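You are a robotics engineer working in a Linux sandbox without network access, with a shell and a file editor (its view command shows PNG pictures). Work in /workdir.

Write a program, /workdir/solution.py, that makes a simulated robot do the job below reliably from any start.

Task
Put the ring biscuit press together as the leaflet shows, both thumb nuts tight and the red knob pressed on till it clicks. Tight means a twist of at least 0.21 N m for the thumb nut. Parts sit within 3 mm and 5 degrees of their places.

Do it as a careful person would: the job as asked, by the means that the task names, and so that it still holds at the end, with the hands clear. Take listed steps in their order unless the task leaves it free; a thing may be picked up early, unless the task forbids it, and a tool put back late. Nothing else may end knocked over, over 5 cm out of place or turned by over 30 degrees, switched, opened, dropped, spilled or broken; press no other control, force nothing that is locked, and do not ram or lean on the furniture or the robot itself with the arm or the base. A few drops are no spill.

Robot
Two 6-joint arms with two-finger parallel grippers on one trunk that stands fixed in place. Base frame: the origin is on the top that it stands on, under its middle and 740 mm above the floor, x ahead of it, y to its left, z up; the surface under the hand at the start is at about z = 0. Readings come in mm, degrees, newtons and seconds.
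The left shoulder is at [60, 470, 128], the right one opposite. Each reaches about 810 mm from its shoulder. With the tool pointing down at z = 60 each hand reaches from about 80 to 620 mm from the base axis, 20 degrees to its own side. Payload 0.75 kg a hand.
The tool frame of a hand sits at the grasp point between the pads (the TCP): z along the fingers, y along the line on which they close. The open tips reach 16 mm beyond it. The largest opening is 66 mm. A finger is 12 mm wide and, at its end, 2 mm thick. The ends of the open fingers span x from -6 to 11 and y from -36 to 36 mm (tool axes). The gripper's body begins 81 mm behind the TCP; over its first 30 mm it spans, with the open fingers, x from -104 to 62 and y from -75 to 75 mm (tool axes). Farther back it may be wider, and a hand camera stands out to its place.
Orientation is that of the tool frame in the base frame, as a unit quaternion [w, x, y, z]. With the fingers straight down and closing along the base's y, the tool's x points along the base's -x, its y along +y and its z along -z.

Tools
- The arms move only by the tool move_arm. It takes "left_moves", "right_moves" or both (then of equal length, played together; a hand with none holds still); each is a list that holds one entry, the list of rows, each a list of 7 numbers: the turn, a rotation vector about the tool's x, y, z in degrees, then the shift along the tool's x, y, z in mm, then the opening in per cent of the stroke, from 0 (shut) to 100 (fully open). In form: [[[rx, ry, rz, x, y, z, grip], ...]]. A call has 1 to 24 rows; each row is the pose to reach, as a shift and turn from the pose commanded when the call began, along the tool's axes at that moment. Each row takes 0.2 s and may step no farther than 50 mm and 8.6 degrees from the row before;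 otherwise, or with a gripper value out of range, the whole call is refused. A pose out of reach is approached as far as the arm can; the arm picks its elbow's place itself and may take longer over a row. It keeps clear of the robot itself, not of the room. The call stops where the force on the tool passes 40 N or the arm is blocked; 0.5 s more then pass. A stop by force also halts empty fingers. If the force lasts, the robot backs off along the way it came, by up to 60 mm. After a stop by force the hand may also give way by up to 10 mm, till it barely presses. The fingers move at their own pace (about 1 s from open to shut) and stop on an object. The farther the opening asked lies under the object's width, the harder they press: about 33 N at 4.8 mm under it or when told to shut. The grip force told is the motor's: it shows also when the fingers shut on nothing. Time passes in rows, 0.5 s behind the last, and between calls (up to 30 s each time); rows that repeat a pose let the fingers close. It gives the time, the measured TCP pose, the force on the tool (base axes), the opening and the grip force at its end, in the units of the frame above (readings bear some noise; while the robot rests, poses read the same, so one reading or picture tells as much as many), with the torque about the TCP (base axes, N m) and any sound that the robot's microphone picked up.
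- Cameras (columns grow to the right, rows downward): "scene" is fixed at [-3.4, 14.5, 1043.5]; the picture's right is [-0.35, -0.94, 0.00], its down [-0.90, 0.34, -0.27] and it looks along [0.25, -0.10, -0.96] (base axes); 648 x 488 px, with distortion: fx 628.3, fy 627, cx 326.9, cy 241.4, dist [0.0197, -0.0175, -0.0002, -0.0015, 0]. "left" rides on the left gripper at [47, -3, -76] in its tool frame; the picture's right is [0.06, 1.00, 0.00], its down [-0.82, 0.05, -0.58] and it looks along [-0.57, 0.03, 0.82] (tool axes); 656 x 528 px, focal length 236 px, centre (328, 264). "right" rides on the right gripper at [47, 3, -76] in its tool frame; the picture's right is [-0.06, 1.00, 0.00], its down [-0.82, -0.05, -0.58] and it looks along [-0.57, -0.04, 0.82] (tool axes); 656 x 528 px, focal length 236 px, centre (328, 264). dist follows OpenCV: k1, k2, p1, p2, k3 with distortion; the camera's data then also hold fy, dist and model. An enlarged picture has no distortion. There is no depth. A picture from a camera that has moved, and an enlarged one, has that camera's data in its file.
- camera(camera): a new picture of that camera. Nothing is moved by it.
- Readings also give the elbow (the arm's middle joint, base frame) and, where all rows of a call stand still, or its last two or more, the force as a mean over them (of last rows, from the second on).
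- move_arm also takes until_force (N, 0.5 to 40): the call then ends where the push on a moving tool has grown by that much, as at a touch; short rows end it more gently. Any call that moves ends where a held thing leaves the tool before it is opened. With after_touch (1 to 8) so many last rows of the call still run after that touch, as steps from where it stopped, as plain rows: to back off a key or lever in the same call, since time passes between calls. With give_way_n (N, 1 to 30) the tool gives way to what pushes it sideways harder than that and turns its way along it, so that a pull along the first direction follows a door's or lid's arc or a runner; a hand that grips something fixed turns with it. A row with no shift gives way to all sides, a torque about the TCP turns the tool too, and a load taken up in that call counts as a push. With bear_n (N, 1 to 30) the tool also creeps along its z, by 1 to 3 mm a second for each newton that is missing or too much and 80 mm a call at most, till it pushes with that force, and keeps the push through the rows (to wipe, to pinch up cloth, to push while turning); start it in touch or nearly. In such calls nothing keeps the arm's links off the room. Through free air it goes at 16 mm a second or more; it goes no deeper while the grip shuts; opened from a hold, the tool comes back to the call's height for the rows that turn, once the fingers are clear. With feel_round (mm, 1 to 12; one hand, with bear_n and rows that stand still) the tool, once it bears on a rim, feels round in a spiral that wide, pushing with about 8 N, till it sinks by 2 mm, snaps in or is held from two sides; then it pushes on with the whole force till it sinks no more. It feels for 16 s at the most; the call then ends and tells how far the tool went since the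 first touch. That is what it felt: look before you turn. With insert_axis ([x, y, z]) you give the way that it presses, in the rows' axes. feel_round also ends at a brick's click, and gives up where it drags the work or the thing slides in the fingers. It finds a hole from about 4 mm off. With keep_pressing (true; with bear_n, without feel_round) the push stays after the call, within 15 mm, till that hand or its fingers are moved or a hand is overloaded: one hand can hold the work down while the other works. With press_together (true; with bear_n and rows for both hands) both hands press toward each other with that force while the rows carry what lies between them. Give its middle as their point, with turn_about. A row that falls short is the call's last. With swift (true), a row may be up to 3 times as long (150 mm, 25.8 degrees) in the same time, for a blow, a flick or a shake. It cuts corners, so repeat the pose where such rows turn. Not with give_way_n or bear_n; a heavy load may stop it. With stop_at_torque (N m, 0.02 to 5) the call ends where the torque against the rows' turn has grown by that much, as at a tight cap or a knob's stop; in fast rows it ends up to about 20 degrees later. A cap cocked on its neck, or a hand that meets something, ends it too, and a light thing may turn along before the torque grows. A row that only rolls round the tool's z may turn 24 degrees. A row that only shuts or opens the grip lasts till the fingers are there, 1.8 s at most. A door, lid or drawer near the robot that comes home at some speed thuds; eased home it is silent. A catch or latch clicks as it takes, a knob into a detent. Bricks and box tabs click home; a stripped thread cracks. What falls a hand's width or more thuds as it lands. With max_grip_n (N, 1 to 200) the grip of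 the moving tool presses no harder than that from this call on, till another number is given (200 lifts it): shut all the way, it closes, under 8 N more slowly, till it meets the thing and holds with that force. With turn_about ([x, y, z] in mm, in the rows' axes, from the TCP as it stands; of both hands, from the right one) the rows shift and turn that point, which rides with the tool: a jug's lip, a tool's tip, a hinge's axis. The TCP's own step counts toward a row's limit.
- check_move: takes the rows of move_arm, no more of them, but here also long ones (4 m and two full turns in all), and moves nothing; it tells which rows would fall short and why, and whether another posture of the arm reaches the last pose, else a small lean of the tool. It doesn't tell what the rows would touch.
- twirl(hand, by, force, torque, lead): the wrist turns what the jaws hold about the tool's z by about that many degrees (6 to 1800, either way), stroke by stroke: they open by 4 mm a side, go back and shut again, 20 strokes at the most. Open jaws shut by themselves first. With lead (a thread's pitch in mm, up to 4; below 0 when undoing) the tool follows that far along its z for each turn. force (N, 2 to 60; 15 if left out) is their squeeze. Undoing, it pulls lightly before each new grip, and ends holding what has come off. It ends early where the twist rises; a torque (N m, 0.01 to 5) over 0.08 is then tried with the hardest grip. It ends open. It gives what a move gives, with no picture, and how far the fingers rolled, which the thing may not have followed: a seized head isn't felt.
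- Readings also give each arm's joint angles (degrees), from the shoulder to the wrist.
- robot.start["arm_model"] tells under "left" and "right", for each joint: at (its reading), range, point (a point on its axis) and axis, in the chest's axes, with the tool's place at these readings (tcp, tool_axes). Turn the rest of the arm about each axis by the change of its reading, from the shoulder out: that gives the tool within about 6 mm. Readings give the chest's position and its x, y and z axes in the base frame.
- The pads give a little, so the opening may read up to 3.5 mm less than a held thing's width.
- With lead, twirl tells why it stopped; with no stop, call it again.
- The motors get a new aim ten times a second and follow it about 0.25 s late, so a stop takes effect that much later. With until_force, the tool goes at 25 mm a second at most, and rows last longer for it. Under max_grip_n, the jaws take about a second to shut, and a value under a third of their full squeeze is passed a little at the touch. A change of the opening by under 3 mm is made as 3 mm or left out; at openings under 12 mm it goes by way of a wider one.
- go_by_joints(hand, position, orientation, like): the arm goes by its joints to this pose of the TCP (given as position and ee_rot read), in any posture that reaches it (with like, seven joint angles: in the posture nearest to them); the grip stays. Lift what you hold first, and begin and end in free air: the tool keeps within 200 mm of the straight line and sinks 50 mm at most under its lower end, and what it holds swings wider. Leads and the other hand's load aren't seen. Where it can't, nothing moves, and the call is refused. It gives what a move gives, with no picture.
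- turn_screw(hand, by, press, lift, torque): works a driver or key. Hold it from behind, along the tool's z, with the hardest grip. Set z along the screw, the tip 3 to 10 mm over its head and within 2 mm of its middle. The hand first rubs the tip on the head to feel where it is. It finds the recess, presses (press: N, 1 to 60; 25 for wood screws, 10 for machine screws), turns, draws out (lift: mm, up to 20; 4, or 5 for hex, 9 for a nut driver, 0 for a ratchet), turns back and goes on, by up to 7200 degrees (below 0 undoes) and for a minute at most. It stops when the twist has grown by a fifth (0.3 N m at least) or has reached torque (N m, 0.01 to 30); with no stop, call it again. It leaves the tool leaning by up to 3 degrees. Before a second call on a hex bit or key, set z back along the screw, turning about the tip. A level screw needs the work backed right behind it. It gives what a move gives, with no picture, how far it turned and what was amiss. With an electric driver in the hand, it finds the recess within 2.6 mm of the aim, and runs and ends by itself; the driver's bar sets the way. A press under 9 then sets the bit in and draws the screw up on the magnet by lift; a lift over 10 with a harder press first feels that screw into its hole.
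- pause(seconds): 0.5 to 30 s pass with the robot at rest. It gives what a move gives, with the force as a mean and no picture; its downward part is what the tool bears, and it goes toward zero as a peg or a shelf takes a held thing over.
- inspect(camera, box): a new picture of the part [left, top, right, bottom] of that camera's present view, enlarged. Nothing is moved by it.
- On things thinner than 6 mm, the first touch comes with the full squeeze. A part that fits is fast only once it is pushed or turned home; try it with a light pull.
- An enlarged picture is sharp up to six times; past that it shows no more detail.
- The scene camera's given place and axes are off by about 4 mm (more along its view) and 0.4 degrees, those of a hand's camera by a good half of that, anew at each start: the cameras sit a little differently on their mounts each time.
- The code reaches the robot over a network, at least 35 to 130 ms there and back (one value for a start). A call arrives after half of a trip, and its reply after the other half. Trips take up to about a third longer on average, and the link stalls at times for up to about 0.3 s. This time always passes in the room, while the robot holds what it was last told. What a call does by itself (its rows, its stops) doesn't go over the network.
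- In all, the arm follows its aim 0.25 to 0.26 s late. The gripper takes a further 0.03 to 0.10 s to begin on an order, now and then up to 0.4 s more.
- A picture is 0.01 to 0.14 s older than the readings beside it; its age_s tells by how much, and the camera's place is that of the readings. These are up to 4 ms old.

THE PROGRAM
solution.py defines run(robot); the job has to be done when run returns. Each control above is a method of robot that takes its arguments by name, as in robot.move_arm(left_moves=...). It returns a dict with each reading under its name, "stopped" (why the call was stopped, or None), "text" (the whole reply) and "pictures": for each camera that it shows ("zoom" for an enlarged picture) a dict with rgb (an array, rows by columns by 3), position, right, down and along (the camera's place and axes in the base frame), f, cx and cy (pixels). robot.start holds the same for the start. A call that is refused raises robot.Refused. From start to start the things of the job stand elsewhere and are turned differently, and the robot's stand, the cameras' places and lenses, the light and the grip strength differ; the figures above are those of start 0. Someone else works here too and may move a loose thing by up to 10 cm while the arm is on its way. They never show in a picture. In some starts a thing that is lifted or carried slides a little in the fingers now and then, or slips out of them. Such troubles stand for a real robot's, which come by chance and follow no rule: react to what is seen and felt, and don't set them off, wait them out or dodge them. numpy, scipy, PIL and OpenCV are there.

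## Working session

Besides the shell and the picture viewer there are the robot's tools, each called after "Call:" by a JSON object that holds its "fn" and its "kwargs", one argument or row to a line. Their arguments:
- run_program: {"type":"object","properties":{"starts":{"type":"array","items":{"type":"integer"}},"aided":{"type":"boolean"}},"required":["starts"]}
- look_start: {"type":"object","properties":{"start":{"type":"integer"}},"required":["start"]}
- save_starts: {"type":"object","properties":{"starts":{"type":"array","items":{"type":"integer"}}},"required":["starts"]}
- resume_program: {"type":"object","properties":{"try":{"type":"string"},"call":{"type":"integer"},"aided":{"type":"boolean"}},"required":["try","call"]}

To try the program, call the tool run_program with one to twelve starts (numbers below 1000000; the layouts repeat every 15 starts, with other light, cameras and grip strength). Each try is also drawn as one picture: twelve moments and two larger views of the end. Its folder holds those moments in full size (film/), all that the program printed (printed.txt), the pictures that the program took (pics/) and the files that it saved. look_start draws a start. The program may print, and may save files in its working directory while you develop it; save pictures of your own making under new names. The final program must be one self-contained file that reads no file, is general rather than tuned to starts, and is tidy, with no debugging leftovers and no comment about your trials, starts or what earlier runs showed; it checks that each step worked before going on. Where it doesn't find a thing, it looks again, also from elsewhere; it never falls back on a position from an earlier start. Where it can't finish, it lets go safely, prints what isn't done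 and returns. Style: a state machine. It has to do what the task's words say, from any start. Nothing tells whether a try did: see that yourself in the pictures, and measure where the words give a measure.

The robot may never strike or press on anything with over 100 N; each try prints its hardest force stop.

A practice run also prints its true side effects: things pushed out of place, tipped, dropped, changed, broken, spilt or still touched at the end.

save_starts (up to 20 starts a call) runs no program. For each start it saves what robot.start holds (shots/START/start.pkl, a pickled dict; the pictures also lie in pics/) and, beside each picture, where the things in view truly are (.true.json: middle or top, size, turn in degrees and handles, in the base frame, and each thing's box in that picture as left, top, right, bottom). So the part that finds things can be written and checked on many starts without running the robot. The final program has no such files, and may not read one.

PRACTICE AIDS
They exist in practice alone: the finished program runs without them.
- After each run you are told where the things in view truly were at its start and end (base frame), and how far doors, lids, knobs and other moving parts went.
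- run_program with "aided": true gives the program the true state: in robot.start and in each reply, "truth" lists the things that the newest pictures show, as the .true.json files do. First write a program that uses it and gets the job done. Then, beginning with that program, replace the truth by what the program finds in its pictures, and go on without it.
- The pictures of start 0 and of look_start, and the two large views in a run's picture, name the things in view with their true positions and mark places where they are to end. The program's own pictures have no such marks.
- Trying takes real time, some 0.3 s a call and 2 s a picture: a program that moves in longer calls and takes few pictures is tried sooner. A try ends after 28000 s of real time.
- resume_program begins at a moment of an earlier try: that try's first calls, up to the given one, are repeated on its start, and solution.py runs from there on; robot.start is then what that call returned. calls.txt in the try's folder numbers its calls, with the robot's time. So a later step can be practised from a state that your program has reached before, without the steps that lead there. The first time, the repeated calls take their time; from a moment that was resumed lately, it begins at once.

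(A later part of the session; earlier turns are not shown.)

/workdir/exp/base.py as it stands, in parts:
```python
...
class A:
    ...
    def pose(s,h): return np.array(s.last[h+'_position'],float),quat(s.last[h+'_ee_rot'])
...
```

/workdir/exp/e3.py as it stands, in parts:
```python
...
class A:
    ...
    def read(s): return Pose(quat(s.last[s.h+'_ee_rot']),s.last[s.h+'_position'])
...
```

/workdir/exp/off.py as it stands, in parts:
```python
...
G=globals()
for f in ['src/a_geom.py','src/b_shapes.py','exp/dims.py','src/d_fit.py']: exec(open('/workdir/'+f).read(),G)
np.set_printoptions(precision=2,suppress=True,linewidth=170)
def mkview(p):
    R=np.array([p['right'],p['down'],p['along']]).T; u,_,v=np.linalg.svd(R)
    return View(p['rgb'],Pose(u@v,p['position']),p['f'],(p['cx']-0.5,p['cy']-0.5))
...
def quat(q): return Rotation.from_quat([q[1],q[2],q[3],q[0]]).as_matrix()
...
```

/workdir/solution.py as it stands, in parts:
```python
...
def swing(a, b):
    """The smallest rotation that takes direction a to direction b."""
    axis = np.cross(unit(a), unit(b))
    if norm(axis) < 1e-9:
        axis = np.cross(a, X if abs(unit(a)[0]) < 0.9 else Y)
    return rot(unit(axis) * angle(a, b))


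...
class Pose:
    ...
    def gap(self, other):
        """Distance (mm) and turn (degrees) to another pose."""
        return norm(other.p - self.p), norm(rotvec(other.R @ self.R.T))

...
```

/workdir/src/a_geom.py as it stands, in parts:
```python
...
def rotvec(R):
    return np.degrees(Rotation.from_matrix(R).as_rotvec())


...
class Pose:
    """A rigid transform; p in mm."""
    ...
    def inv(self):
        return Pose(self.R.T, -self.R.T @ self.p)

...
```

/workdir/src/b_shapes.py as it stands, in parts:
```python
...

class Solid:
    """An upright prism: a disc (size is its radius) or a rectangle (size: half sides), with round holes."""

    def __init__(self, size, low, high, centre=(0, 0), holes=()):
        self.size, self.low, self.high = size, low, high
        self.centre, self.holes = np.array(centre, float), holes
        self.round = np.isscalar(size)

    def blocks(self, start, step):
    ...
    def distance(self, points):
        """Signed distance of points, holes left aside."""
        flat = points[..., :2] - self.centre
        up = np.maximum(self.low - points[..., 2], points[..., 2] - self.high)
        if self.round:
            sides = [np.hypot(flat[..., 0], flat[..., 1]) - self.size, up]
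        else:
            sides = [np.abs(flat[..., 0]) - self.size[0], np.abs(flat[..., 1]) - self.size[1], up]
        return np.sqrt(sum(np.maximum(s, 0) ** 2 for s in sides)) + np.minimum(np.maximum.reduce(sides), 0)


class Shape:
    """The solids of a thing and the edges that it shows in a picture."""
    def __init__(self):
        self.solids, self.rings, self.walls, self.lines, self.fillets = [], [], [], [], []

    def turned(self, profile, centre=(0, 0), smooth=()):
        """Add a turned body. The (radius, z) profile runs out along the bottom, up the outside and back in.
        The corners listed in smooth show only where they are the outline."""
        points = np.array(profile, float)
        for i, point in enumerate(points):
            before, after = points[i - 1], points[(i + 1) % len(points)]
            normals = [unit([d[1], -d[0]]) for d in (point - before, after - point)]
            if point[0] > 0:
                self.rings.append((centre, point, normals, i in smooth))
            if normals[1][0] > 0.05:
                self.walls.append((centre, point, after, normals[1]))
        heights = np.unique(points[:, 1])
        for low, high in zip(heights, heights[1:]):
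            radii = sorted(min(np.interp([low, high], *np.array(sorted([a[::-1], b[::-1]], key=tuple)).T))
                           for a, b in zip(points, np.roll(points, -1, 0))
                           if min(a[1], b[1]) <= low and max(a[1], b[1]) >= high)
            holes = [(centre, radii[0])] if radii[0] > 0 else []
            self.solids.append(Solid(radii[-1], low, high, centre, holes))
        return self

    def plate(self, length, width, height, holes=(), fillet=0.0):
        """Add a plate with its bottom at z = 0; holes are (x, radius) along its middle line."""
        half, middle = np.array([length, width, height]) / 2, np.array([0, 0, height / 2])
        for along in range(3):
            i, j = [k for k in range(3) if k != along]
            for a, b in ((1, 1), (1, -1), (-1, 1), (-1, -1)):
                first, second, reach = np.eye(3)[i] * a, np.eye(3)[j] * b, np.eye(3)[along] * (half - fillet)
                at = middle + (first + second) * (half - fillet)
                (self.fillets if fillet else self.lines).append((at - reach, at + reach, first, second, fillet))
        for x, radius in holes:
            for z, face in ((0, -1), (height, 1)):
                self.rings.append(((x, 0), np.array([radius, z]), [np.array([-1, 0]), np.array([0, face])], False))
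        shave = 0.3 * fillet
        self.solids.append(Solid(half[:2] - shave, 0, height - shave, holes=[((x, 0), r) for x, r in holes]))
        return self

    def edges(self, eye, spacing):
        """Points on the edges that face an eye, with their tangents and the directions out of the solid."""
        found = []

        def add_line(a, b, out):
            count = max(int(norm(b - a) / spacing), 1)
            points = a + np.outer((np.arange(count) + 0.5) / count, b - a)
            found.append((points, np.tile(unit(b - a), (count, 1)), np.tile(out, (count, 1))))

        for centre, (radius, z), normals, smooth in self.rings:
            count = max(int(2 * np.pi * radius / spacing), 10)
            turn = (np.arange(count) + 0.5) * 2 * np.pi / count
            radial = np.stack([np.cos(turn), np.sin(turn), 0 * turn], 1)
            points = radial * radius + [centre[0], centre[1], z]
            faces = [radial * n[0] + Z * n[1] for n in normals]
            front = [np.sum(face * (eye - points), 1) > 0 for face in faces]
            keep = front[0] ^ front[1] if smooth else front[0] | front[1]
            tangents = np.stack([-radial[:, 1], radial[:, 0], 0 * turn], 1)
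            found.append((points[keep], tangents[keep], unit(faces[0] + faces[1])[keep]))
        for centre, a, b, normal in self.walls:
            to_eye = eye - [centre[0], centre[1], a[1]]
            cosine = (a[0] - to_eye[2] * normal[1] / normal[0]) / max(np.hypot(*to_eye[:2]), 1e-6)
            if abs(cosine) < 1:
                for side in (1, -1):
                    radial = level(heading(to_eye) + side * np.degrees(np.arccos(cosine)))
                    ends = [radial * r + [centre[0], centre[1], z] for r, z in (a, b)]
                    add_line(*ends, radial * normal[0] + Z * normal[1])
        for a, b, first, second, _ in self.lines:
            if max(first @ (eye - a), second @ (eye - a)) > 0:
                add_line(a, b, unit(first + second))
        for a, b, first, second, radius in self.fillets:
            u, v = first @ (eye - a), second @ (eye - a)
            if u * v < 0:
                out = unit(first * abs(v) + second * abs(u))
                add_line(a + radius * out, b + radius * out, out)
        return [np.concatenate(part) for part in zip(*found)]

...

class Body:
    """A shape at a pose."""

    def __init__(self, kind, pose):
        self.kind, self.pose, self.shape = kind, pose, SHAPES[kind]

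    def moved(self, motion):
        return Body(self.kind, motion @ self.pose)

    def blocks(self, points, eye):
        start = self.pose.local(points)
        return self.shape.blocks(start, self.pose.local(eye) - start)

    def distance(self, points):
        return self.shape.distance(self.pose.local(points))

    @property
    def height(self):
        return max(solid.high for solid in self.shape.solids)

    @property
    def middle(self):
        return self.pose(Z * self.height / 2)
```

```bash
cd /workdir; cat > /tmp/t.py <<'E'
exec(open('/workdir/exp/off.py').read())
exec(open('/workdir/src/e_kin.py').read())
M={'left':[],'right':[]}
for s in range(15):
    st=pickle.load(open(f'shots/{s}/start.pkl','rb'))
    for h in('left','right'):
        v=mkview(st['pictures'][h]); T=Pose(quat(st[h+'_ee_rot']),st[h+'_position']); m=T.inv()@v.camera
        M[h].append([*m.p,*rotvec(m.R)])
for h in M: print(h,np.mean(M[h],0),np.std(M[h],0))
print(st['left_position'],st['left_ee_rot'],st['left_joint angles'],st['pictures']['left']['position'],st['pictures']['left']['right'])
pics,log=pickle.load(open('runs/006_start14/log.pkl','rb'))
for p in pics[:40]:
    h=p['cam']; r=p['read']; v=mkview(p); T=Pose(quat(r[h+'_ee_rot']),r[h+'_position']); m=T.inv()@v.camera
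    print(p['name'],h,m.p,rotvec(m.R),p['age_s'])
E
python /tmp/t.py; cat exp/e5.py; tail -c 2500 runs/008_start14/printed.txt; ls runs/008_start14
```

```text
left [ 47.1   -2.89 -75.36 -28.1  -26.43  83.63] [0.5  0.62 0.18 0.05 0.07 0.05]
right [ 47.02   2.76 -74.93 -26.86 -28.54  90.2 ] [0.3  0.29 0.16 0.07 0.08 0.06]
[289.6, 22.1, 223.5] [-0.003, 0.0, 1.0, 0.007] [62.9, 34.0, 0.0, 40.7, 0.0, 106.3, 62.8] [242.4  18.4 299.3] [-0.06  1.    0.01]
p0_030_stand left [ 47.23  -3.09 -75.88] [-28.1  -26.39  83.63] 0.086
p0_0170_stand left [ 47.32  -3.18 -75.82] [-28.1  -26.39  83.63] 0.083
p0_130_stand left [ 47.16  -3.05 -76.04] [-28.03 -26.45  83.63] 0.095
p0_1170_stand left [ 47.13  -3.13 -76.  ] [-28.03 -26.45  83.63] 0.072
p0_230_stand left [ 47.47  -3.32 -75.5 ] [-28.2  -26.52  83.7 ] 0.085
p0_2170_stand left [ 47.33  -3.33 -75.64] [-28.21 -26.53  83.71] 0.082
p0_330_stand left [ 47.68  -3.42 -75.77] [-28.12 -26.38  83.6 ] 0.089
p0_3170_stand left [ 47.76  -3.42 -75.7 ] [-28.12 -26.38  83.6 ] 0.089
p2_0_yoke left [ 47.61  -3.47 -75.7 ] [-28.07 -26.4   83.64] 0.074
p2_1_yoke left [ 47.71  -3.04 -75.66] [-28.14 -26.51  83.68] 0.093
p2_2_yoke left [ 47.56  -2.95 -75.98] [-28.08 -26.45  83.71] 0.079
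p7_0_sleeve left [ 47.24  -3.06 -75.61] [-28.08 -26.47  83.59] 0.088
p7_1_sleeve left [ 47.59  -3.02 -75.56] [-28.17 -26.43  83.61] 0.094
p7_2_sleeve left [ 47.87  -3.07 -75.79] [-28.11 -26.4   83.68] 0.076
p8_0_sleeve left [ 47.4   -3.18 -75.48] [-28.07 -26.42  83.68] 0.095
p8_1_sleeve left [ 47.66  -3.   -75.8 ] [-28.08 -26.48  83.64] 0.068
p8_2_sleeve left [ 47.39  -3.16 -75.66] [-28.08 -26.44  83.59] 0.087
p9_0_bridge left [ 47.29  -2.97 -75.35] [-28.02 -26.52  83.67] 0.083
p9_1_bridge left [ 47.45  -3.27 -75.59] [-28.09 -26.45  83.6 ] 0.079
p9_2_bridge left [ 47.76  -3.21 -75.57] [-28.14 -26.46  83.59] 0.075
p10_0_nut left [ 47.44  -3.18 -75.39] [-28.16 -26.42  83.65] 0.074
p10_1_nut left [ 47.39  -3.17 -75.53] [-28.11 -26.45  83.63] 0.07
p10_2_nut left [ 47.65  -3.04 -75.68] [-28.14 -26.4   83.64] 0.066
p11_1_nut left [ 47.42  -3.51 -75.96] [-28.16 -26.39  83.62] 0.095
p11_2_nut left [ 47.56  -3.21 -75.55] [-28.17 -26.46  83.71] 0.09
p1_0_dish right [ 47.15   2.89 -75.15] [-26.88 -28.46  90.29] 0.075
p1_2_dish right [ 47.4    3.29 -75.08] [-26.86 -28.66  90.28] 0.071
p3_0_cup right [ 47.26   2.84 -75.26] [-26.84 -28.57  90.21] 0.082
p4_2_die right [ 47.62   3.13 -75.27] [-26.97 -28.54  90.18] 0.088
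p5_0_barrel right [ 47.29   2.94 -75.38] [-26.82 -28.53  90.27] 0.075
p5_1_barrel right [ 47.22   3.04 -75.47] [-26.79 -28.61  90.24] 0.071
p5_2_barrel right [ 47.53   2.91 -75.  ] [-26.99 -28.58  90.2 ] 0.066
p6_0_plunger right [ 47.18   2.65 -75.32] [-26.83 -28.5   90.25] 0.072
p6_2_plunger right [ 47.42   2.9  -75.17] [-26.9  -28.63  90.27] 0.078
p12_1_knob right [ 47.71   2.57 -75.63] [-26.92 -28.45  90.16] 0.093
p12_2_knob right [ 47.14   2.88 -75.31] [-26.85 -28.53  90.26] 0.075
def run(robot):
    h='left'; base=Pose(tool_rotation(-55,30),[300,127,230])
    a=A(robot,h); a.goj(Pose(tool_rotation(0,10),a.cmd.p*[1,1,0]+[0,0,270])); a.goj(base,hold=2)
    lat=level(35); f=open('out.txt','w')
    def seq(name,shifts,n=1,hold=0,**kw):
        o=[]
        for s in shifts:
            T=base.shifted(s); c=a.cmd
            a.play([c.toward(T,i/n) for i in range(1,n+1)]+[T]*hold,**kw); o.append('%.1f'%((a.read().p-T.p)@lat))
        print(name,' '.join(o),file=f)
    seq('zero',[Z*0]*6)
    seq('zero x6 rows',[Z*0]*5,n=6)
    seq('z2',[Z*2,Z*0]*4)
    seq('z6',[Z*6,Z*0]*5)
    seq('z20',[Z*20,Z*0]*5)
    seq('z6 slow',[Z*6,Z*0]*4,n=6)
    seq('z20 slow',[Z*20,Z*0]*4,n=10)
    seq('z6 until',[Z*6,Z*0]*4,until_force=30)
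    seq('lat1',[lat*i for i in (1,2,3,4,3,2,1,0)])
    seq('lat.3',[lat*i*0.3 for i in (1,2,3,4,3,2,1,0)])
    seq('z6 hold',[Z*6,Z*0]*4,hold=3)
    f.close()
calls.txt
film
film.png
out.txt
pics
printed.txt
solution.py
```

```bash
cd /workdir; cat runs/008_start14/out.txt; cat exp/e4.py; ls runs/007_start14; head -c 5000 runs/007_start14/out.txt
```

```text
zero 0.1 0.2 0.2 0.3 0.4 0.5
zero x6 rows 0.6 0.6 1.1 1.1 1.2
z2 1.2 0.9 1.0 1.0 1.0 0.8 0.7 0.7
z6 0.5 0.7 0.6 0.9 0.6 0.6 1.0 1.1 1.1 1.7
z20 2.0 2.0 1.8 2.0 1.7 0.3 0.1 0.1 -0.0 -0.4
z6 slow -0.3 0.1 -0.1 0.0 0.1 0.1 0.8 0.7
z20 slow 0.7 0.7 0.6 0.8 0.4 0.2 0.5 0.2
z6 until 0.3 0.3 0.2 0.1 0.1 -0.0 0.0 0.2
lat1 -0.7 -0.3 -0.7 -1.0 0.0 1.0 0.7 1.3
lat.3 0.9 0.6 0.3 0.1 0.4 0.0 0.3 0.6
z6 hold 0.4 0.2 0.0 0.1 0.2 0.0 0.1 0.4
def run(robot):
    out=[]; rng=np.random.default_rng(1)
    for h,s,base in(('left',1,Pose(tool_rotation(-55,30),[250,180,230])),('right',-1,Pose(tool_rotation(30,25),[370,-330,190]))):
        a=A(robot,h); a.last=robot.pause(seconds=0.5); a.cmd=a.read()
        a.goj(Pose(tool_rotation(0,10),a.cmd.p*[1,1,0]+[0,0,270])); a.goj(base,hold=2)
        q0=joints_for(a.S,base); q=q0.copy()
        for i in range(36):
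            q=q0+(q-q0)*0.6+rng.normal(size=6)*[1.6,0.5,0.5][i%3]
            a.line(chain(a.S,q)[0],hold=2); r=a.last
            out.append((h,q,joints_for(a.S,a.read()),r[h+'_joint angles'],r[h+'_force'],r[h+'_ft_torque'],r['clock']))
        for i in range(3):
            r=a.last=robot.pause(seconds=2); out.append((h,q,joints_for(a.S,a.read()),r[h+'_joint angles'],r[h+'_force'],r[h+'_ft_torque'],r['clock']))
        a.goj(Pose(tool_rotation(0,10),[380,s*440,280]))
    pickle.dump(out,open('log.pkl','wb'))
calls.txt
film
film.png
log.pkl
pics
printed.txt
solution.pyhead: cannot open 'runs/007_start14/out.txt' for reading: No such file or directory
```

```bash
cd /workdir; cat > /tmp/t.py <<'E'
exec(open('/workdir/exp/off.py').read())
exec(open('/workdir/src/e_kin.py').read())
L=pickle.load(open('runs/007_start14/log.pkl','rb'))
for j in (1,2,4,0):
  for h in('left','right'):
    R=[l for l in L if l[0]==h]; o=[]
    for a,b in zip(R,R[1:]): o.append((b[1][j]-a[2][j],b[1][j]-b[2][j]))
    o=sorted(o[:35]); print(j,h,' '.join('%.1f>%.2f'%x for x in o))
for l in L[33:39]: print(l[1]-l[2],l[4],l[5],l[6])
E
python /tmp/t.py
```

```text
1 left -2.3>-0.55 -1.4>0.01 -1.2>0.03 -0.5>-0.17 -0.4>-0.03 -0.3>-0.24 -0.1>-0.17 -0.1>0.00 0.0>0.04 0.2>0.23 0.3>0.32 0.3>0.30 0.4>0.46 0.4>0.46 0.5>0.46 0.5>0.48 0.7>0.69 0.8>0.83 0.8>0.76 0.9>0.95 0.9>0.86 0.9>0.95 0.9>1.02 1.0>0.95 1.0>1.01 1.1>1.09 1.2>1.31 1.2>1.22 1.3>1.21 1.3>1.24 1.3>1.25 1.3>1.15 1.8>1.54 2.1>1.28 2.6>1.28
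1 right -1.0>-0.57 -1.0>-0.51 -0.7>-0.47 -0.7>-0.68 -0.7>-0.48 -0.7>-0.65 -0.3>-0.27 -0.2>-0.18 -0.1>-0.11 -0.0>-0.01 0.0>0.07 0.1>0.02 0.1>0.13 0.1>0.09 0.2>0.18 0.3>0.28 0.3>0.42 0.3>0.22 0.3>0.34 0.3>0.39 0.3>0.39 0.3>0.31 0.4>0.40 0.4>0.43 0.4>0.45 0.5>0.45 0.5>0.54 0.5>0.41 0.7>0.70 0.9>0.86 1.0>0.97 1.1>1.08 1.3>0.76 1.5>0.86 2.0>1.11
2 left -1.9>-0.73 -1.9>-1.08 -1.8>-1.14 -1.7>-1.19 -1.3>-0.82 -1.2>-0.59 -1.2>-1.00 -1.2>-0.98 -1.0>-0.90 -0.9>-0.82 -0.8>-0.61 -0.8>-0.57 -0.7>-0.71 -0.7>-0.65 -0.7>-0.56 -0.6>-0.54 -0.5>-0.47 -0.5>-0.58 -0.5>-0.53 -0.4>-0.28 -0.3>-0.28 -0.3>-0.25 -0.3>-0.22 -0.2>-0.17 -0.2>-0.18 -0.1>-0.24 -0.1>-0.24 -0.0>-0.09 -0.0>-0.16 0.1>0.02 0.1>0.11 0.2>-0.07 1.1>0.13 1.1>-0.23 3.5>0.23
2 right -4.5>-0.89 -2.2>-1.01 -1.2>-0.36 -1.1>-0.85 -1.0>-0.75 -1.0>-0.23 -1.0>-0.57 -0.8>-0.73 -0.7>-0.60 -0.4>-0.35 -0.4>-0.34 -0.3>-0.44 -0.3>-0.30 -0.2>-0.22 0.0>-0.06 0.0>-0.26 0.1>0.09 0.1>-0.23 0.2>0.15 0.2>0.19 0.2>0.33 0.3>0.35 0.3>0.25 0.4>0.16 0.4>0.39 0.4>0.51 0.6>0.17 0.6>0.33 0.6>0.15 0.7>0.45 0.7>0.29 1.1>0.26 1.2>-0.17 1.4>0.26 1.9>0.46
4 left -2.4>-0.41 -2.4>-0.48 -1.5>-0.42 -1.0>-0.16 -0.8>-0.50 -0.8>-0.33 -0.7>-0.27 -0.6>-0.11 -0.6>-0.09 -0.5>-0.33 -0.5>-0.54 -0.5>-0.38 -0.4>-0.24 -0.4>0.25 -0.2>-0.04 -0.2>0.10 -0.2>-0.14 -0.2>-0.02 -0.2>-0.04 -0.0>0.03 0.0>0.20 0.0>0.08 0.0>0.06 0.1>0.03 0.4>-0.03 0.5>0.26 0.5>0.34 0.5>0.37 0.7>0.44 0.7>0.52 1.2>0.72 1.4>0.57 1.8>0.45 1.9>0.24 3.2>0.41
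4 right -2.4>-0.18 -1.2>-0.10 -1.1>-0.90 -1.1>-0.34 -0.9>-0.39 -0.8>-0.44 -0.7>-0.21 -0.6>-0.09 -0.5>-0.20 -0.5>-0.61 -0.4>-0.43 -0.4>-0.14 -0.4>-0.05 -0.3>0.13 -0.2>-0.14 -0.2>-0.14 -0.1>-0.20 -0.1>-0.39 -0.0>-0.10 -0.0>0.13 -0.0>-0.19 0.0>-0.44 0.0>-0.09 0.0>-0.23 0.1>0.09 0.4>0.19 0.5>-0.15 0.6>0.10 0.7>0.02 0.9>0.27 1.0>0.10 1.1>0.23 1.1>0.46 1.3>0.14 1.5>0.17
0 left -3.1>-0.51 -2.0>-0.50 -1.6>-0.30 -1.5>-0.40 -1.4>-0.84 -1.3>-0.52 -1.1>-0.31 -1.1>-0.93 -1.1>-0.67 -0.9>-0.47 -0.8>0.04 -0.8>-0.14 -0.8>-0.51 -0.7>-0.40 -0.7>-0.62 -0.7>-0.64 -0.6>-0.52 -0.5>-0.40 -0.4>-0.25 -0.3>-0.36 -0.3>-0.57 -0.3>-0.34 -0.2>-0.34 0.0>-0.12 0.0>-0.17 0.1>-0.08 0.2>-0.43 0.3>-0.08 0.4>-0.28 0.7>-0.07 0.8>-0.48 1.0>-0.55 1.3>-0.18 1.6>0.03 2.3>-0.05
0 right -2.1>-0.11 -1.9>0.34 -1.8>0.35 -1.3>-0.02 -1.0>0.12 -0.9>0.22 -0.7>-0.17 -0.5>0.23 -0.4>0.14 -0.2>0.13 -0.1>0.08 0.0>0.31 0.1>0.03 0.2>0.29 0.2>0.24 0.3>0.15 0.4>0.20 0.5>0.43 0.5>0.20 0.5>0.42 0.7>0.36 0.8>0.53 0.8>0.25 0.9>0.23 0.9>0.25 0.9>0.45 0.9>0.69 0.9>0.33 1.0>0.22 1.0>0.35 1.1>0.22 1.3>0.10 1.3>0.47 1.6>0.57 3.2>0.23
[-0.07  0.01  0.23  0.2  -0.41 -0.19] [2.8, -4.3, 2.6] [0.14, 0.13, -0.01] 50.4
[-0.14  1.02 -0.82  0.14 -0.54 -0.21] [-1.5, 2.5, -2.5] [0.15, 0.06, 0.01] 51.6
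[-0.12  1.24 -0.59  0.49 -0.14 -0.5 ] [-2.4, 2.8, -4.2] [-0.1, -0.1, -0.02] 52.9
[-0.1   1.24 -0.48  0.44 -0.12 -0.53] [-3.0, 2.5, -2.2] [-0.1, -0.11, 0.01] 55.5
[-0.08  1.22 -0.38  0.35 -0.1  -0.48] [-1.1, 3.3, -2.4] [-0.05, -0.09, 0.01] 58.2
[-0.07  1.18 -0.27  0.3  -0.19 -0.29] [-1.9, 2.2, -1.7] [-0.03, -0.08, -0.02] 60.8
```

```bash
cd /workdir; cat > src/a_geom.py <<'E'
import cv2
import numpy as np
from scipy.spatial import ConvexHull
from scipy.spatial.transform import Rotation

X, Y, Z = np.eye(3)


# ---------------------------------------------------------------- geometry

def unit(v):
    v = np.asarray(v, float)
    return v / np.maximum(np.linalg.norm(v, axis=-1, keepdims=True), 1e-12)


def norm(v):
    return np.linalg.norm(v, axis=-1)


def rot(vector):
    """Rotation matrix of a rotation vector in degrees; a stack of vectors gives a stack of matrices."""
    vector = np.radians(np.asarray(vector, float))
    return cv2.Rodrigues(vector)[0] if vector.ndim == 1 else Rotation.from_rotvec(vector).as_matrix()


def about(axis, degrees):
    return rot(np.multiply.outer(degrees, axis))


def rotvec(R):
    return np.degrees(Rotation.from_matrix(R).as_rotvec())


def angle(a, b):
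    return np.degrees(np.arccos(np.clip(np.sum(unit(a) * unit(b), -1), -1, 1)))


def swing(a, b):
    """The smallest rotation that takes direction a to direction b."""
    axis = np.cross(unit(a), unit(b))
    if norm(axis) < 1e-9:
        axis = np.cross(a, X if abs(unit(a)[0]) < 0.9 else Y)
    return about(unit(axis), angle(a, b))


def heading(v):
    return np.degrees(np.arctan2(v[..., 1], v[..., 0]))


def level(azimuth):
    turn = np.radians(azimuth)
    return np.stack([np.cos(turn), np.sin(turn), 0 * turn], -1)


def flat(v):
    return v * np.array([1, 1, 0])


def wrap(degrees):
    return (degrees + 180.0) % 360.0 - 180.0


def apply(R, v):
    return (R @ v[..., None])[..., 0]


class Pose:
    """A rigid transform, or a stack of them; p is in mm."""

    def __init__(self, R=np.eye(3), p=(0, 0, 0)):
        self.R, self.p = np.asarray(R, float), np.asarray(p, float)
        if self.R.shape[:-2] != self.p.shape[:-1]:
            count = np.broadcast_shapes(self.R.shape[:-2], self.p.shape[:-1])
            self.R, self.p = np.broadcast_to(self.R, count + (3, 3)), np.broadcast_to(self.p, count + (3,))

    @staticmethod
    def join(poses):
        return Pose(np.concatenate([pose.R.reshape(-1, 3, 3) for pose in poses]),
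                    np.concatenate([pose.p.reshape(-1, 3) for pose in poses]))

    def __getitem__(self, index):
        return Pose(self.R[index], self.p[index])

    def __len__(self):
        return len(self.p)

    def __matmul__(self, other):
        return Pose(self.R @ other.R, apply(self.R, other.p) + self.p)

    def __call__(self, points):
        origin = self.p if self.p.ndim == 1 or np.ndim(points) == 1 else self.p[:, None]
        return np.asarray(points, float) @ np.swapaxes(self.R, -1, -2) + origin

    def local(self, points):
        return (np.asarray(points, float) - self.p) @ self.R

    def inv(self):
        back = np.swapaxes(self.R, -1, -2)
        return Pose(back, -apply(back, self.p))

    def shifted(self, shift):
        return Pose(self.R, self.p + shift)

    def turned(self, R, pivot):
        return Pose(R @ self.R, apply(R, self.p - pivot) + pivot)

    def toward(self, other, share):
        return Pose(about(rotvec(other.R @ self.R.T), share) @ self.R,
                    self.p + np.multiply.outer(share, other.p - self.p))

    def gap(self, other):
        """Distance (mm) and turn (degrees) to another pose."""
        return norm(other.p - self.p), norm(rotvec(other.R @ np.swapaxes(self.R, -1, -2)))

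    @property
    def axis(self):
        return self.R[..., 2]


E
python - <<'E'
s=open('/workdir/src/b_shapes.py').read()
s=s[:s.index('class Body:')]
s+='''class Hull:
    """A convex shape. Of its outline, only what lies beyond a given z is taken for an edge."""

    def __init__(self, corners, beyond=-np.inf):
        self.hull, self.beyond = ConvexHull(corners), beyond
        self.planes = self.hull.equations
        self.low, self.high = self.hull.min_bound, self.hull.max_bound

    def edges(self, eye, spacing):
        front = self.planes[:, :3] @ eye + self.planes[:, 3] > 0
        found = []
        for face in np.flatnonzero(front):
            for k, beside in enumerate(self.hull.neighbors[face]):
                if not front[beside]:
                    a, b = self.hull.points[np.delete(self.hull.simplices[face], k)]
                    found.append(line_points(a, b, unit(self.planes[face, :3] + self.planes[beside, :3]), spacing))
        points, tangents, outs = [np.concatenate(part) for part in zip(*found or [np.zeros((3, 0, 3))])]
        keep = points[:, 2] > self.beyond
        return points[keep], tangents[keep], outs[keep]

    def blocks(self, start, step):
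        height, rate = start @ self.planes[:, :3].T + self.planes[:, 3], step @ self.planes[:, :3].T
        crossing = -height / np.where(np.abs(rate) < 1e-9, 1e-9, rate)
        near, far = np.where(rate < 0, crossing, 0).max(1), np.where(rate >= 0, crossing, 1).min(1)
        return np.maximum(near, 0) < np.minimum(far, 1)

    def distance(self, points):
        return (points @ self.planes[:, :3].T + self.planes[:, 3]).max(-1)


class Body:
    """A shape at a pose."""

    def __init__(self, kind, pose, shape=None):
        self.kind, self.pose, self.shape = kind, pose, shape or SHAPES[kind]
        self.centre = (self.shape.low + self.shape.high) / 2
        self.radius = norm(self.shape.high - self.centre)

    def at(self, pose):
        return Body(self.kind, pose, self.shape)

    def moved(self, motion):
        return self.at(motion @ self.pose)

    def blocks(self, points, eye):
        """Which points the body hides from an eye."""
        rays, to_middle = eye - points, self.middle - points
        along = np.clip(np.sum(rays * to_middle, 1) / np.sum(rays * rays, 1), 0, 1)
        hidden = norm(to_middle - rays * along[:, None]) < self.radius
        if hidden.any():
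            hidden[hidden] = self.shape.blocks(self.pose.local(points[hidden]), rays[hidden] @ self.pose.R)
        return hidden

    def distance(self, points):
        return self.shape.distance(self.pose.local(points))

    @property
    def middle(self):
        return self.pose(self.centre)


'''
s=s.replace('''class Solid:''','''def line_points(a, b, out, spacing):
    count = max(int(norm(b - a) / spacing), 1)
    points = a + np.outer((np.arange(count) + 0.5) / count, b - a)
    return points, np.tile(unit(b - a), (count, 1)), np.tile(out, (count, 1))


class Solid:''')
s=s.replace('''        found = []

        def add_line(a, b, out):
            count = max(int(norm(b - a) / spacing), 1)
            points = a + np.outer((np.arange(count) + 0.5) / count, b - a)
            found.append((points, np.tile(unit(b - a), (count, 1)), np.tile(out, (count, 1))))

''','''        found = []
''')
s=s.replace("add_line(*ends, radial * normal[0] + Z * normal[1])","found.append(line_points(*ends, radial * normal[0] + Z * normal[1], spacing))")
s=s.replace("add_line(a, b, unit(first + second))","found.append(line_points(a, b, unit(first + second), spacing))")
s=s.replace("add_line(a + radius * out, b + radius * out, out)","found.append(line_points(a + radius * out, b + radius * out, out, spacing))")
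s=s.replace('''        self.solids, self.rings, self.walls, self.lines, self.fillets = [], [], [], [], []
''','''        self.solids, self.rings, self.walls, self.lines, self.fillets = [], [], [], [], []
        self.low, self.high = np.full(3, np.inf), np.full(3, -np.inf)

    def add(self, solid):
        self.solids.append(solid)
        self.low = np.minimum(self.low, [*(solid.centre - solid.size), solid.low])
        self.high = np.maximum(self.high, [*(solid.centre + solid.size), solid.high])
''')
s=s.replace("self.solids.append(Solid(radii[-1], low, high, centre, holes))","self.add(Solid(radii[-1], low, high, centre, holes))")
s=s.replace("self.solids.append(Solid(half[:2]","self.add(Solid(half[:2]")
s=s.replace("flat = points[..., :2] - self.centre","aside = points[..., :2] - self.centre").replace("flat[...","aside[...")
open('/workdir/src/b_shapes.py','w').write(s)
E
cat > src/e_kin.py <<'E'
# ---------------------------------------------------------------- the arm's build

SHOULDERS = {'left': np.array([60, 470, 128.0]), 'right': np.array([60, -470, 128.0])}
UPPER_ARM, UPPER_BEND, FOREARM, HAND = 305.85, 11.227, 300.0, 199.7
TOOL_AXES = np.array([[0, 0, 1], [0, 1, 0], [-1, 0, 0.0]])
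JOINT_LOW = np.array([-170, -95, 28, -150, 12, -168.0])
JOINT_HIGH = np.array([170, 66, 168, 150, 119, 168.0])
OPEN = 66.0
PAD = np.array([3.0, 0, 9.0])
FINGER = np.array([(16.5, -1.1, 8.7, 0, 2.4), (-33, -21.1, 18.1, 6.1, 26.4), (-58, -29, 28, 9, 28)])


def tool_rotation(azimuth, tilt):
    """The tool pointing down, leaning by tilt toward an azimuth, with its camera on the near side."""
    return about(Z, azimuth) @ about(Y, 90 - tilt) @ TOOL_AXES


def chain(shoulder, q):
    """Tool pose, and a point on and the direction of each joint's axis."""
    q = np.asarray(q).T
    waist = about(Z, q[0])
    elbow = shoulder + (waist @ about(Y, q[1] + UPPER_BEND))[..., 2] * UPPER_ARM
    fore = waist @ about(Y, q[1] + q[2] - 90)
    wrist = elbow + fore[..., 0] * FOREARM
    rolled = fore @ about(X, q[3])
    R = rolled @ about(Y, q[4]) @ about(X, q[5]) @ TOOL_AXES
    points = np.stack(np.broadcast_arrays(shoulder, shoulder, elbow, wrist, wrist, wrist), -2)
    axes = np.stack([waist[..., 2], waist[..., 1], waist[..., 1], fore[..., 0], rolled[..., 1], R[..., 2]], -2)
    return Pose(R, wrist + R[..., 2] * HAND), points, axes


def joints_for(shoulder, tool):
    """Joint angles (elbow up, wrist bent down) for a tool pose, or as near to it as the arm stretches."""
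    to_wrist = tool.p - tool.axis * HAND - shoulder
    span = np.clip(norm(to_wrist), 10, UPPER_ARM + FOREARM - 1e-3)
    rise = 90 - angle(to_wrist, Z)
    at_shoulder, at_wrist = (np.degrees(np.arccos(np.clip((span ** 2 + a ** 2 - b ** 2) / (2 * span * a), -1, 1)))
                             for a, b in ((UPPER_ARM, FOREARM), (FOREARM, UPPER_ARM)))
    waist, lift, dip = heading(to_wrist), 90 - rise - at_shoulder - UPPER_BEND, at_wrist - rise
    M = about(Y, -dip) @ about(Z, -waist) @ tool.R @ TOOL_AXES.T
    hand = np.degrees([np.arctan2(M[..., 1, 0], -M[..., 2, 0]), np.arccos(np.clip(M[..., 0, 0], -1, 1)),
                       np.arctan2(M[..., 0, 1], M[..., 0, 2])])
    return np.stack([waist, lift, dip - lift + 90, *hand], -1)


def finger(side, width, grown=0.0):
    """The hull of a finger in the tool frame; grown, it is the part of the picture that the finger may hide."""
    rows = FINGER if grown else FINGER[:2]
    corners = [(x, side * (width / 2 + y), z + grown) for z, x0, x1, y0, y1 in rows
               for x in (x0 - grown, x1 + grown) for y in (y0 - grown, y1 + grown)]
    if grown:
        corners += [(x, side * (width / 2 + y), -81) for x in (-24, 24) for y in (2, 32)]
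    return Hull(np.array(corners), beyond=-10)


def finger_balls(width):
    """Balls (x, y, z, radius) that fill the fingers in the tool frame."""
    balls = []
    for z in (15, 11, 6, 0, -8, -18, -30, -44):
        x0, x1, y0, y1 = (np.interp(z, FINGER[::-1, 0], column) for column in FINGER[::-1, 1:].T)
        radius = (y1 - y0) / 2
        balls += [(x, side * (width / 2 + y0 + radius), z, radius) for side in (1, -1)
                  for x in np.linspace(x0 + 0.7 * radius, x1 - 0.7 * radius, 4)]
    return np.array(balls)


def palm_balls(width):
    """Balls that fill the rest of the hand: finger roots, rail, both cameras and the wrist."""
    balls = [(x, side * (width / 2 + 18), z, 13) for side in (1, -1) for x, z in ((-17, -54), (17, -54), (0, -70))]
    balls += [(x, y, -93, 14) for x in (-10, 10) for y in np.linspace(-65, 65, 9)]
    balls += [(x, y, -102, 5) for x in (-29, 29) for y in np.linspace(-70, 70, 11)]
    balls += [(52, 0, -85, 13), (33, 0, -90, 8), (-30, 0, -97, 9), (-48, 0, -132, 14)]
    balls += [(x, y, z, 15) for x, z in ((-91, -117), (-70, -129)) for y in (-10, 10)]
    balls += [(-8, 0, -125, 30), (0, 0, -160, 38), (0, 0, -200, 45)]
    return np.array(balls, float)


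E
cat > src/c_parts.py <<'E'
# ---------------------------------------------------------------- the press and its parts (mm)

POST_X, POST_STEP, POST_TOP, PITCH = 62.0, 179.0, 200.0, 1.25


def stand_shape():
    shape = Shape().plate(190, 110, 16, fillet=3).turned([(27.2, 16), (33, 16), (33, 20), (27.2, 20)])
    for x in (-POST_X, POST_X):
        shape.turned([(0, 16), (9, 16), (9, 72), (5, 72), (5, POST_STEP), (3.8, POST_STEP), (3.8, 197.5),
                      (3, POST_TOP), (0, POST_TOP)], (x, 0), smooth=(5, 6))
    return shape


SHAPES = {
    'stand': stand_shape(),
    'dish': Shape().turned([(0, 0), (25, 0), (25, 18), (22, 18), (22, 3), (0, 3)]),
    'yoke': Shape().plate(156, 58, 10, [(-POST_X, 5.5), (0, 24), (POST_X, 5.5)]),
    'cup': Shape().turned([(15.5, 0), (23.5, 0), (23.5, 14), (28, 14), (28, 23), (21.7, 23), (20.6, 21.5),
                           (20.6, 3.5), (15.5, 3.5)]),
    'die': Shape().turned([(16.6, 0), (20, 0), (20, 4.4), (16.6, 4.4)])
                  .turned([(0, 0), (5.8, 0), (5.8, 30), (0, 30)]),
    'barrel': Shape().turned([(18.2, 0), (20, 0), (20, 88), (18.2, 88)]),
    'plunger': Shape().turned([(0, 0), (17.2, 0), (17.2, 15), (5, 15), (5, 127), (3.8, 128), (0, 128)]),
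    'sleeve': Shape().turned([(5.5, 0), (9, 0), (9, 85), (5.5, 85)]),
    'bridge': Shape().plate(156, 30, 12, [(-POST_X, 5.5), (0, 6), (POST_X, 5.5)]),
    'nut': Shape().turned([(4.2, 0), (8, 0), (8, 6), (13.8, 6), (13.8, 16), (4.2, 16)]),
    'knob': Shape().turned([(5.9, 0), (14, 0), (14, 13.5), (21, 16), (21, 24.7), (17.5, 28.5), (10, 31.2), (0, 32),
                            (0, 18), (5.9, 18)], smooth=(4, 5, 6)),
    'board': Shape().plate(220, 220, 8, fillet=1.5),
    'leaflet': Hull(np.array([(x, y, z) for x, z in ((-96, 0), (38, 265), (96, 0)) for y in (-210, 210)])),
}


E
cp exp/off.py exp/off_old.py
sed -i "s#'exp/dims.py','src/d_fit.py'\]#'src/c_parts.py','src/d_fit.py','src/e_kin.py']#" exp/off.py
python - <<'E'
import pickle
o=pickle.load(open('/tmp/obs.pkl','rb')) if 0 else None
E
ls /tmp/*.py; grep -l obs.pkl /tmp/*.py
```

```text
/tmp/a.py
/tmp/dims.py
/tmp/fing.py
/tmp/t.py
/tmp/t1.py
/tmp/t2.py
/tmp/t3.py
/tmp/t4.py
/tmp/t5.py
/tmp/t6.py
/tmp/t7.py
/tmp/t8.py
/tmp/t7.py
/tmp/t8.py
```

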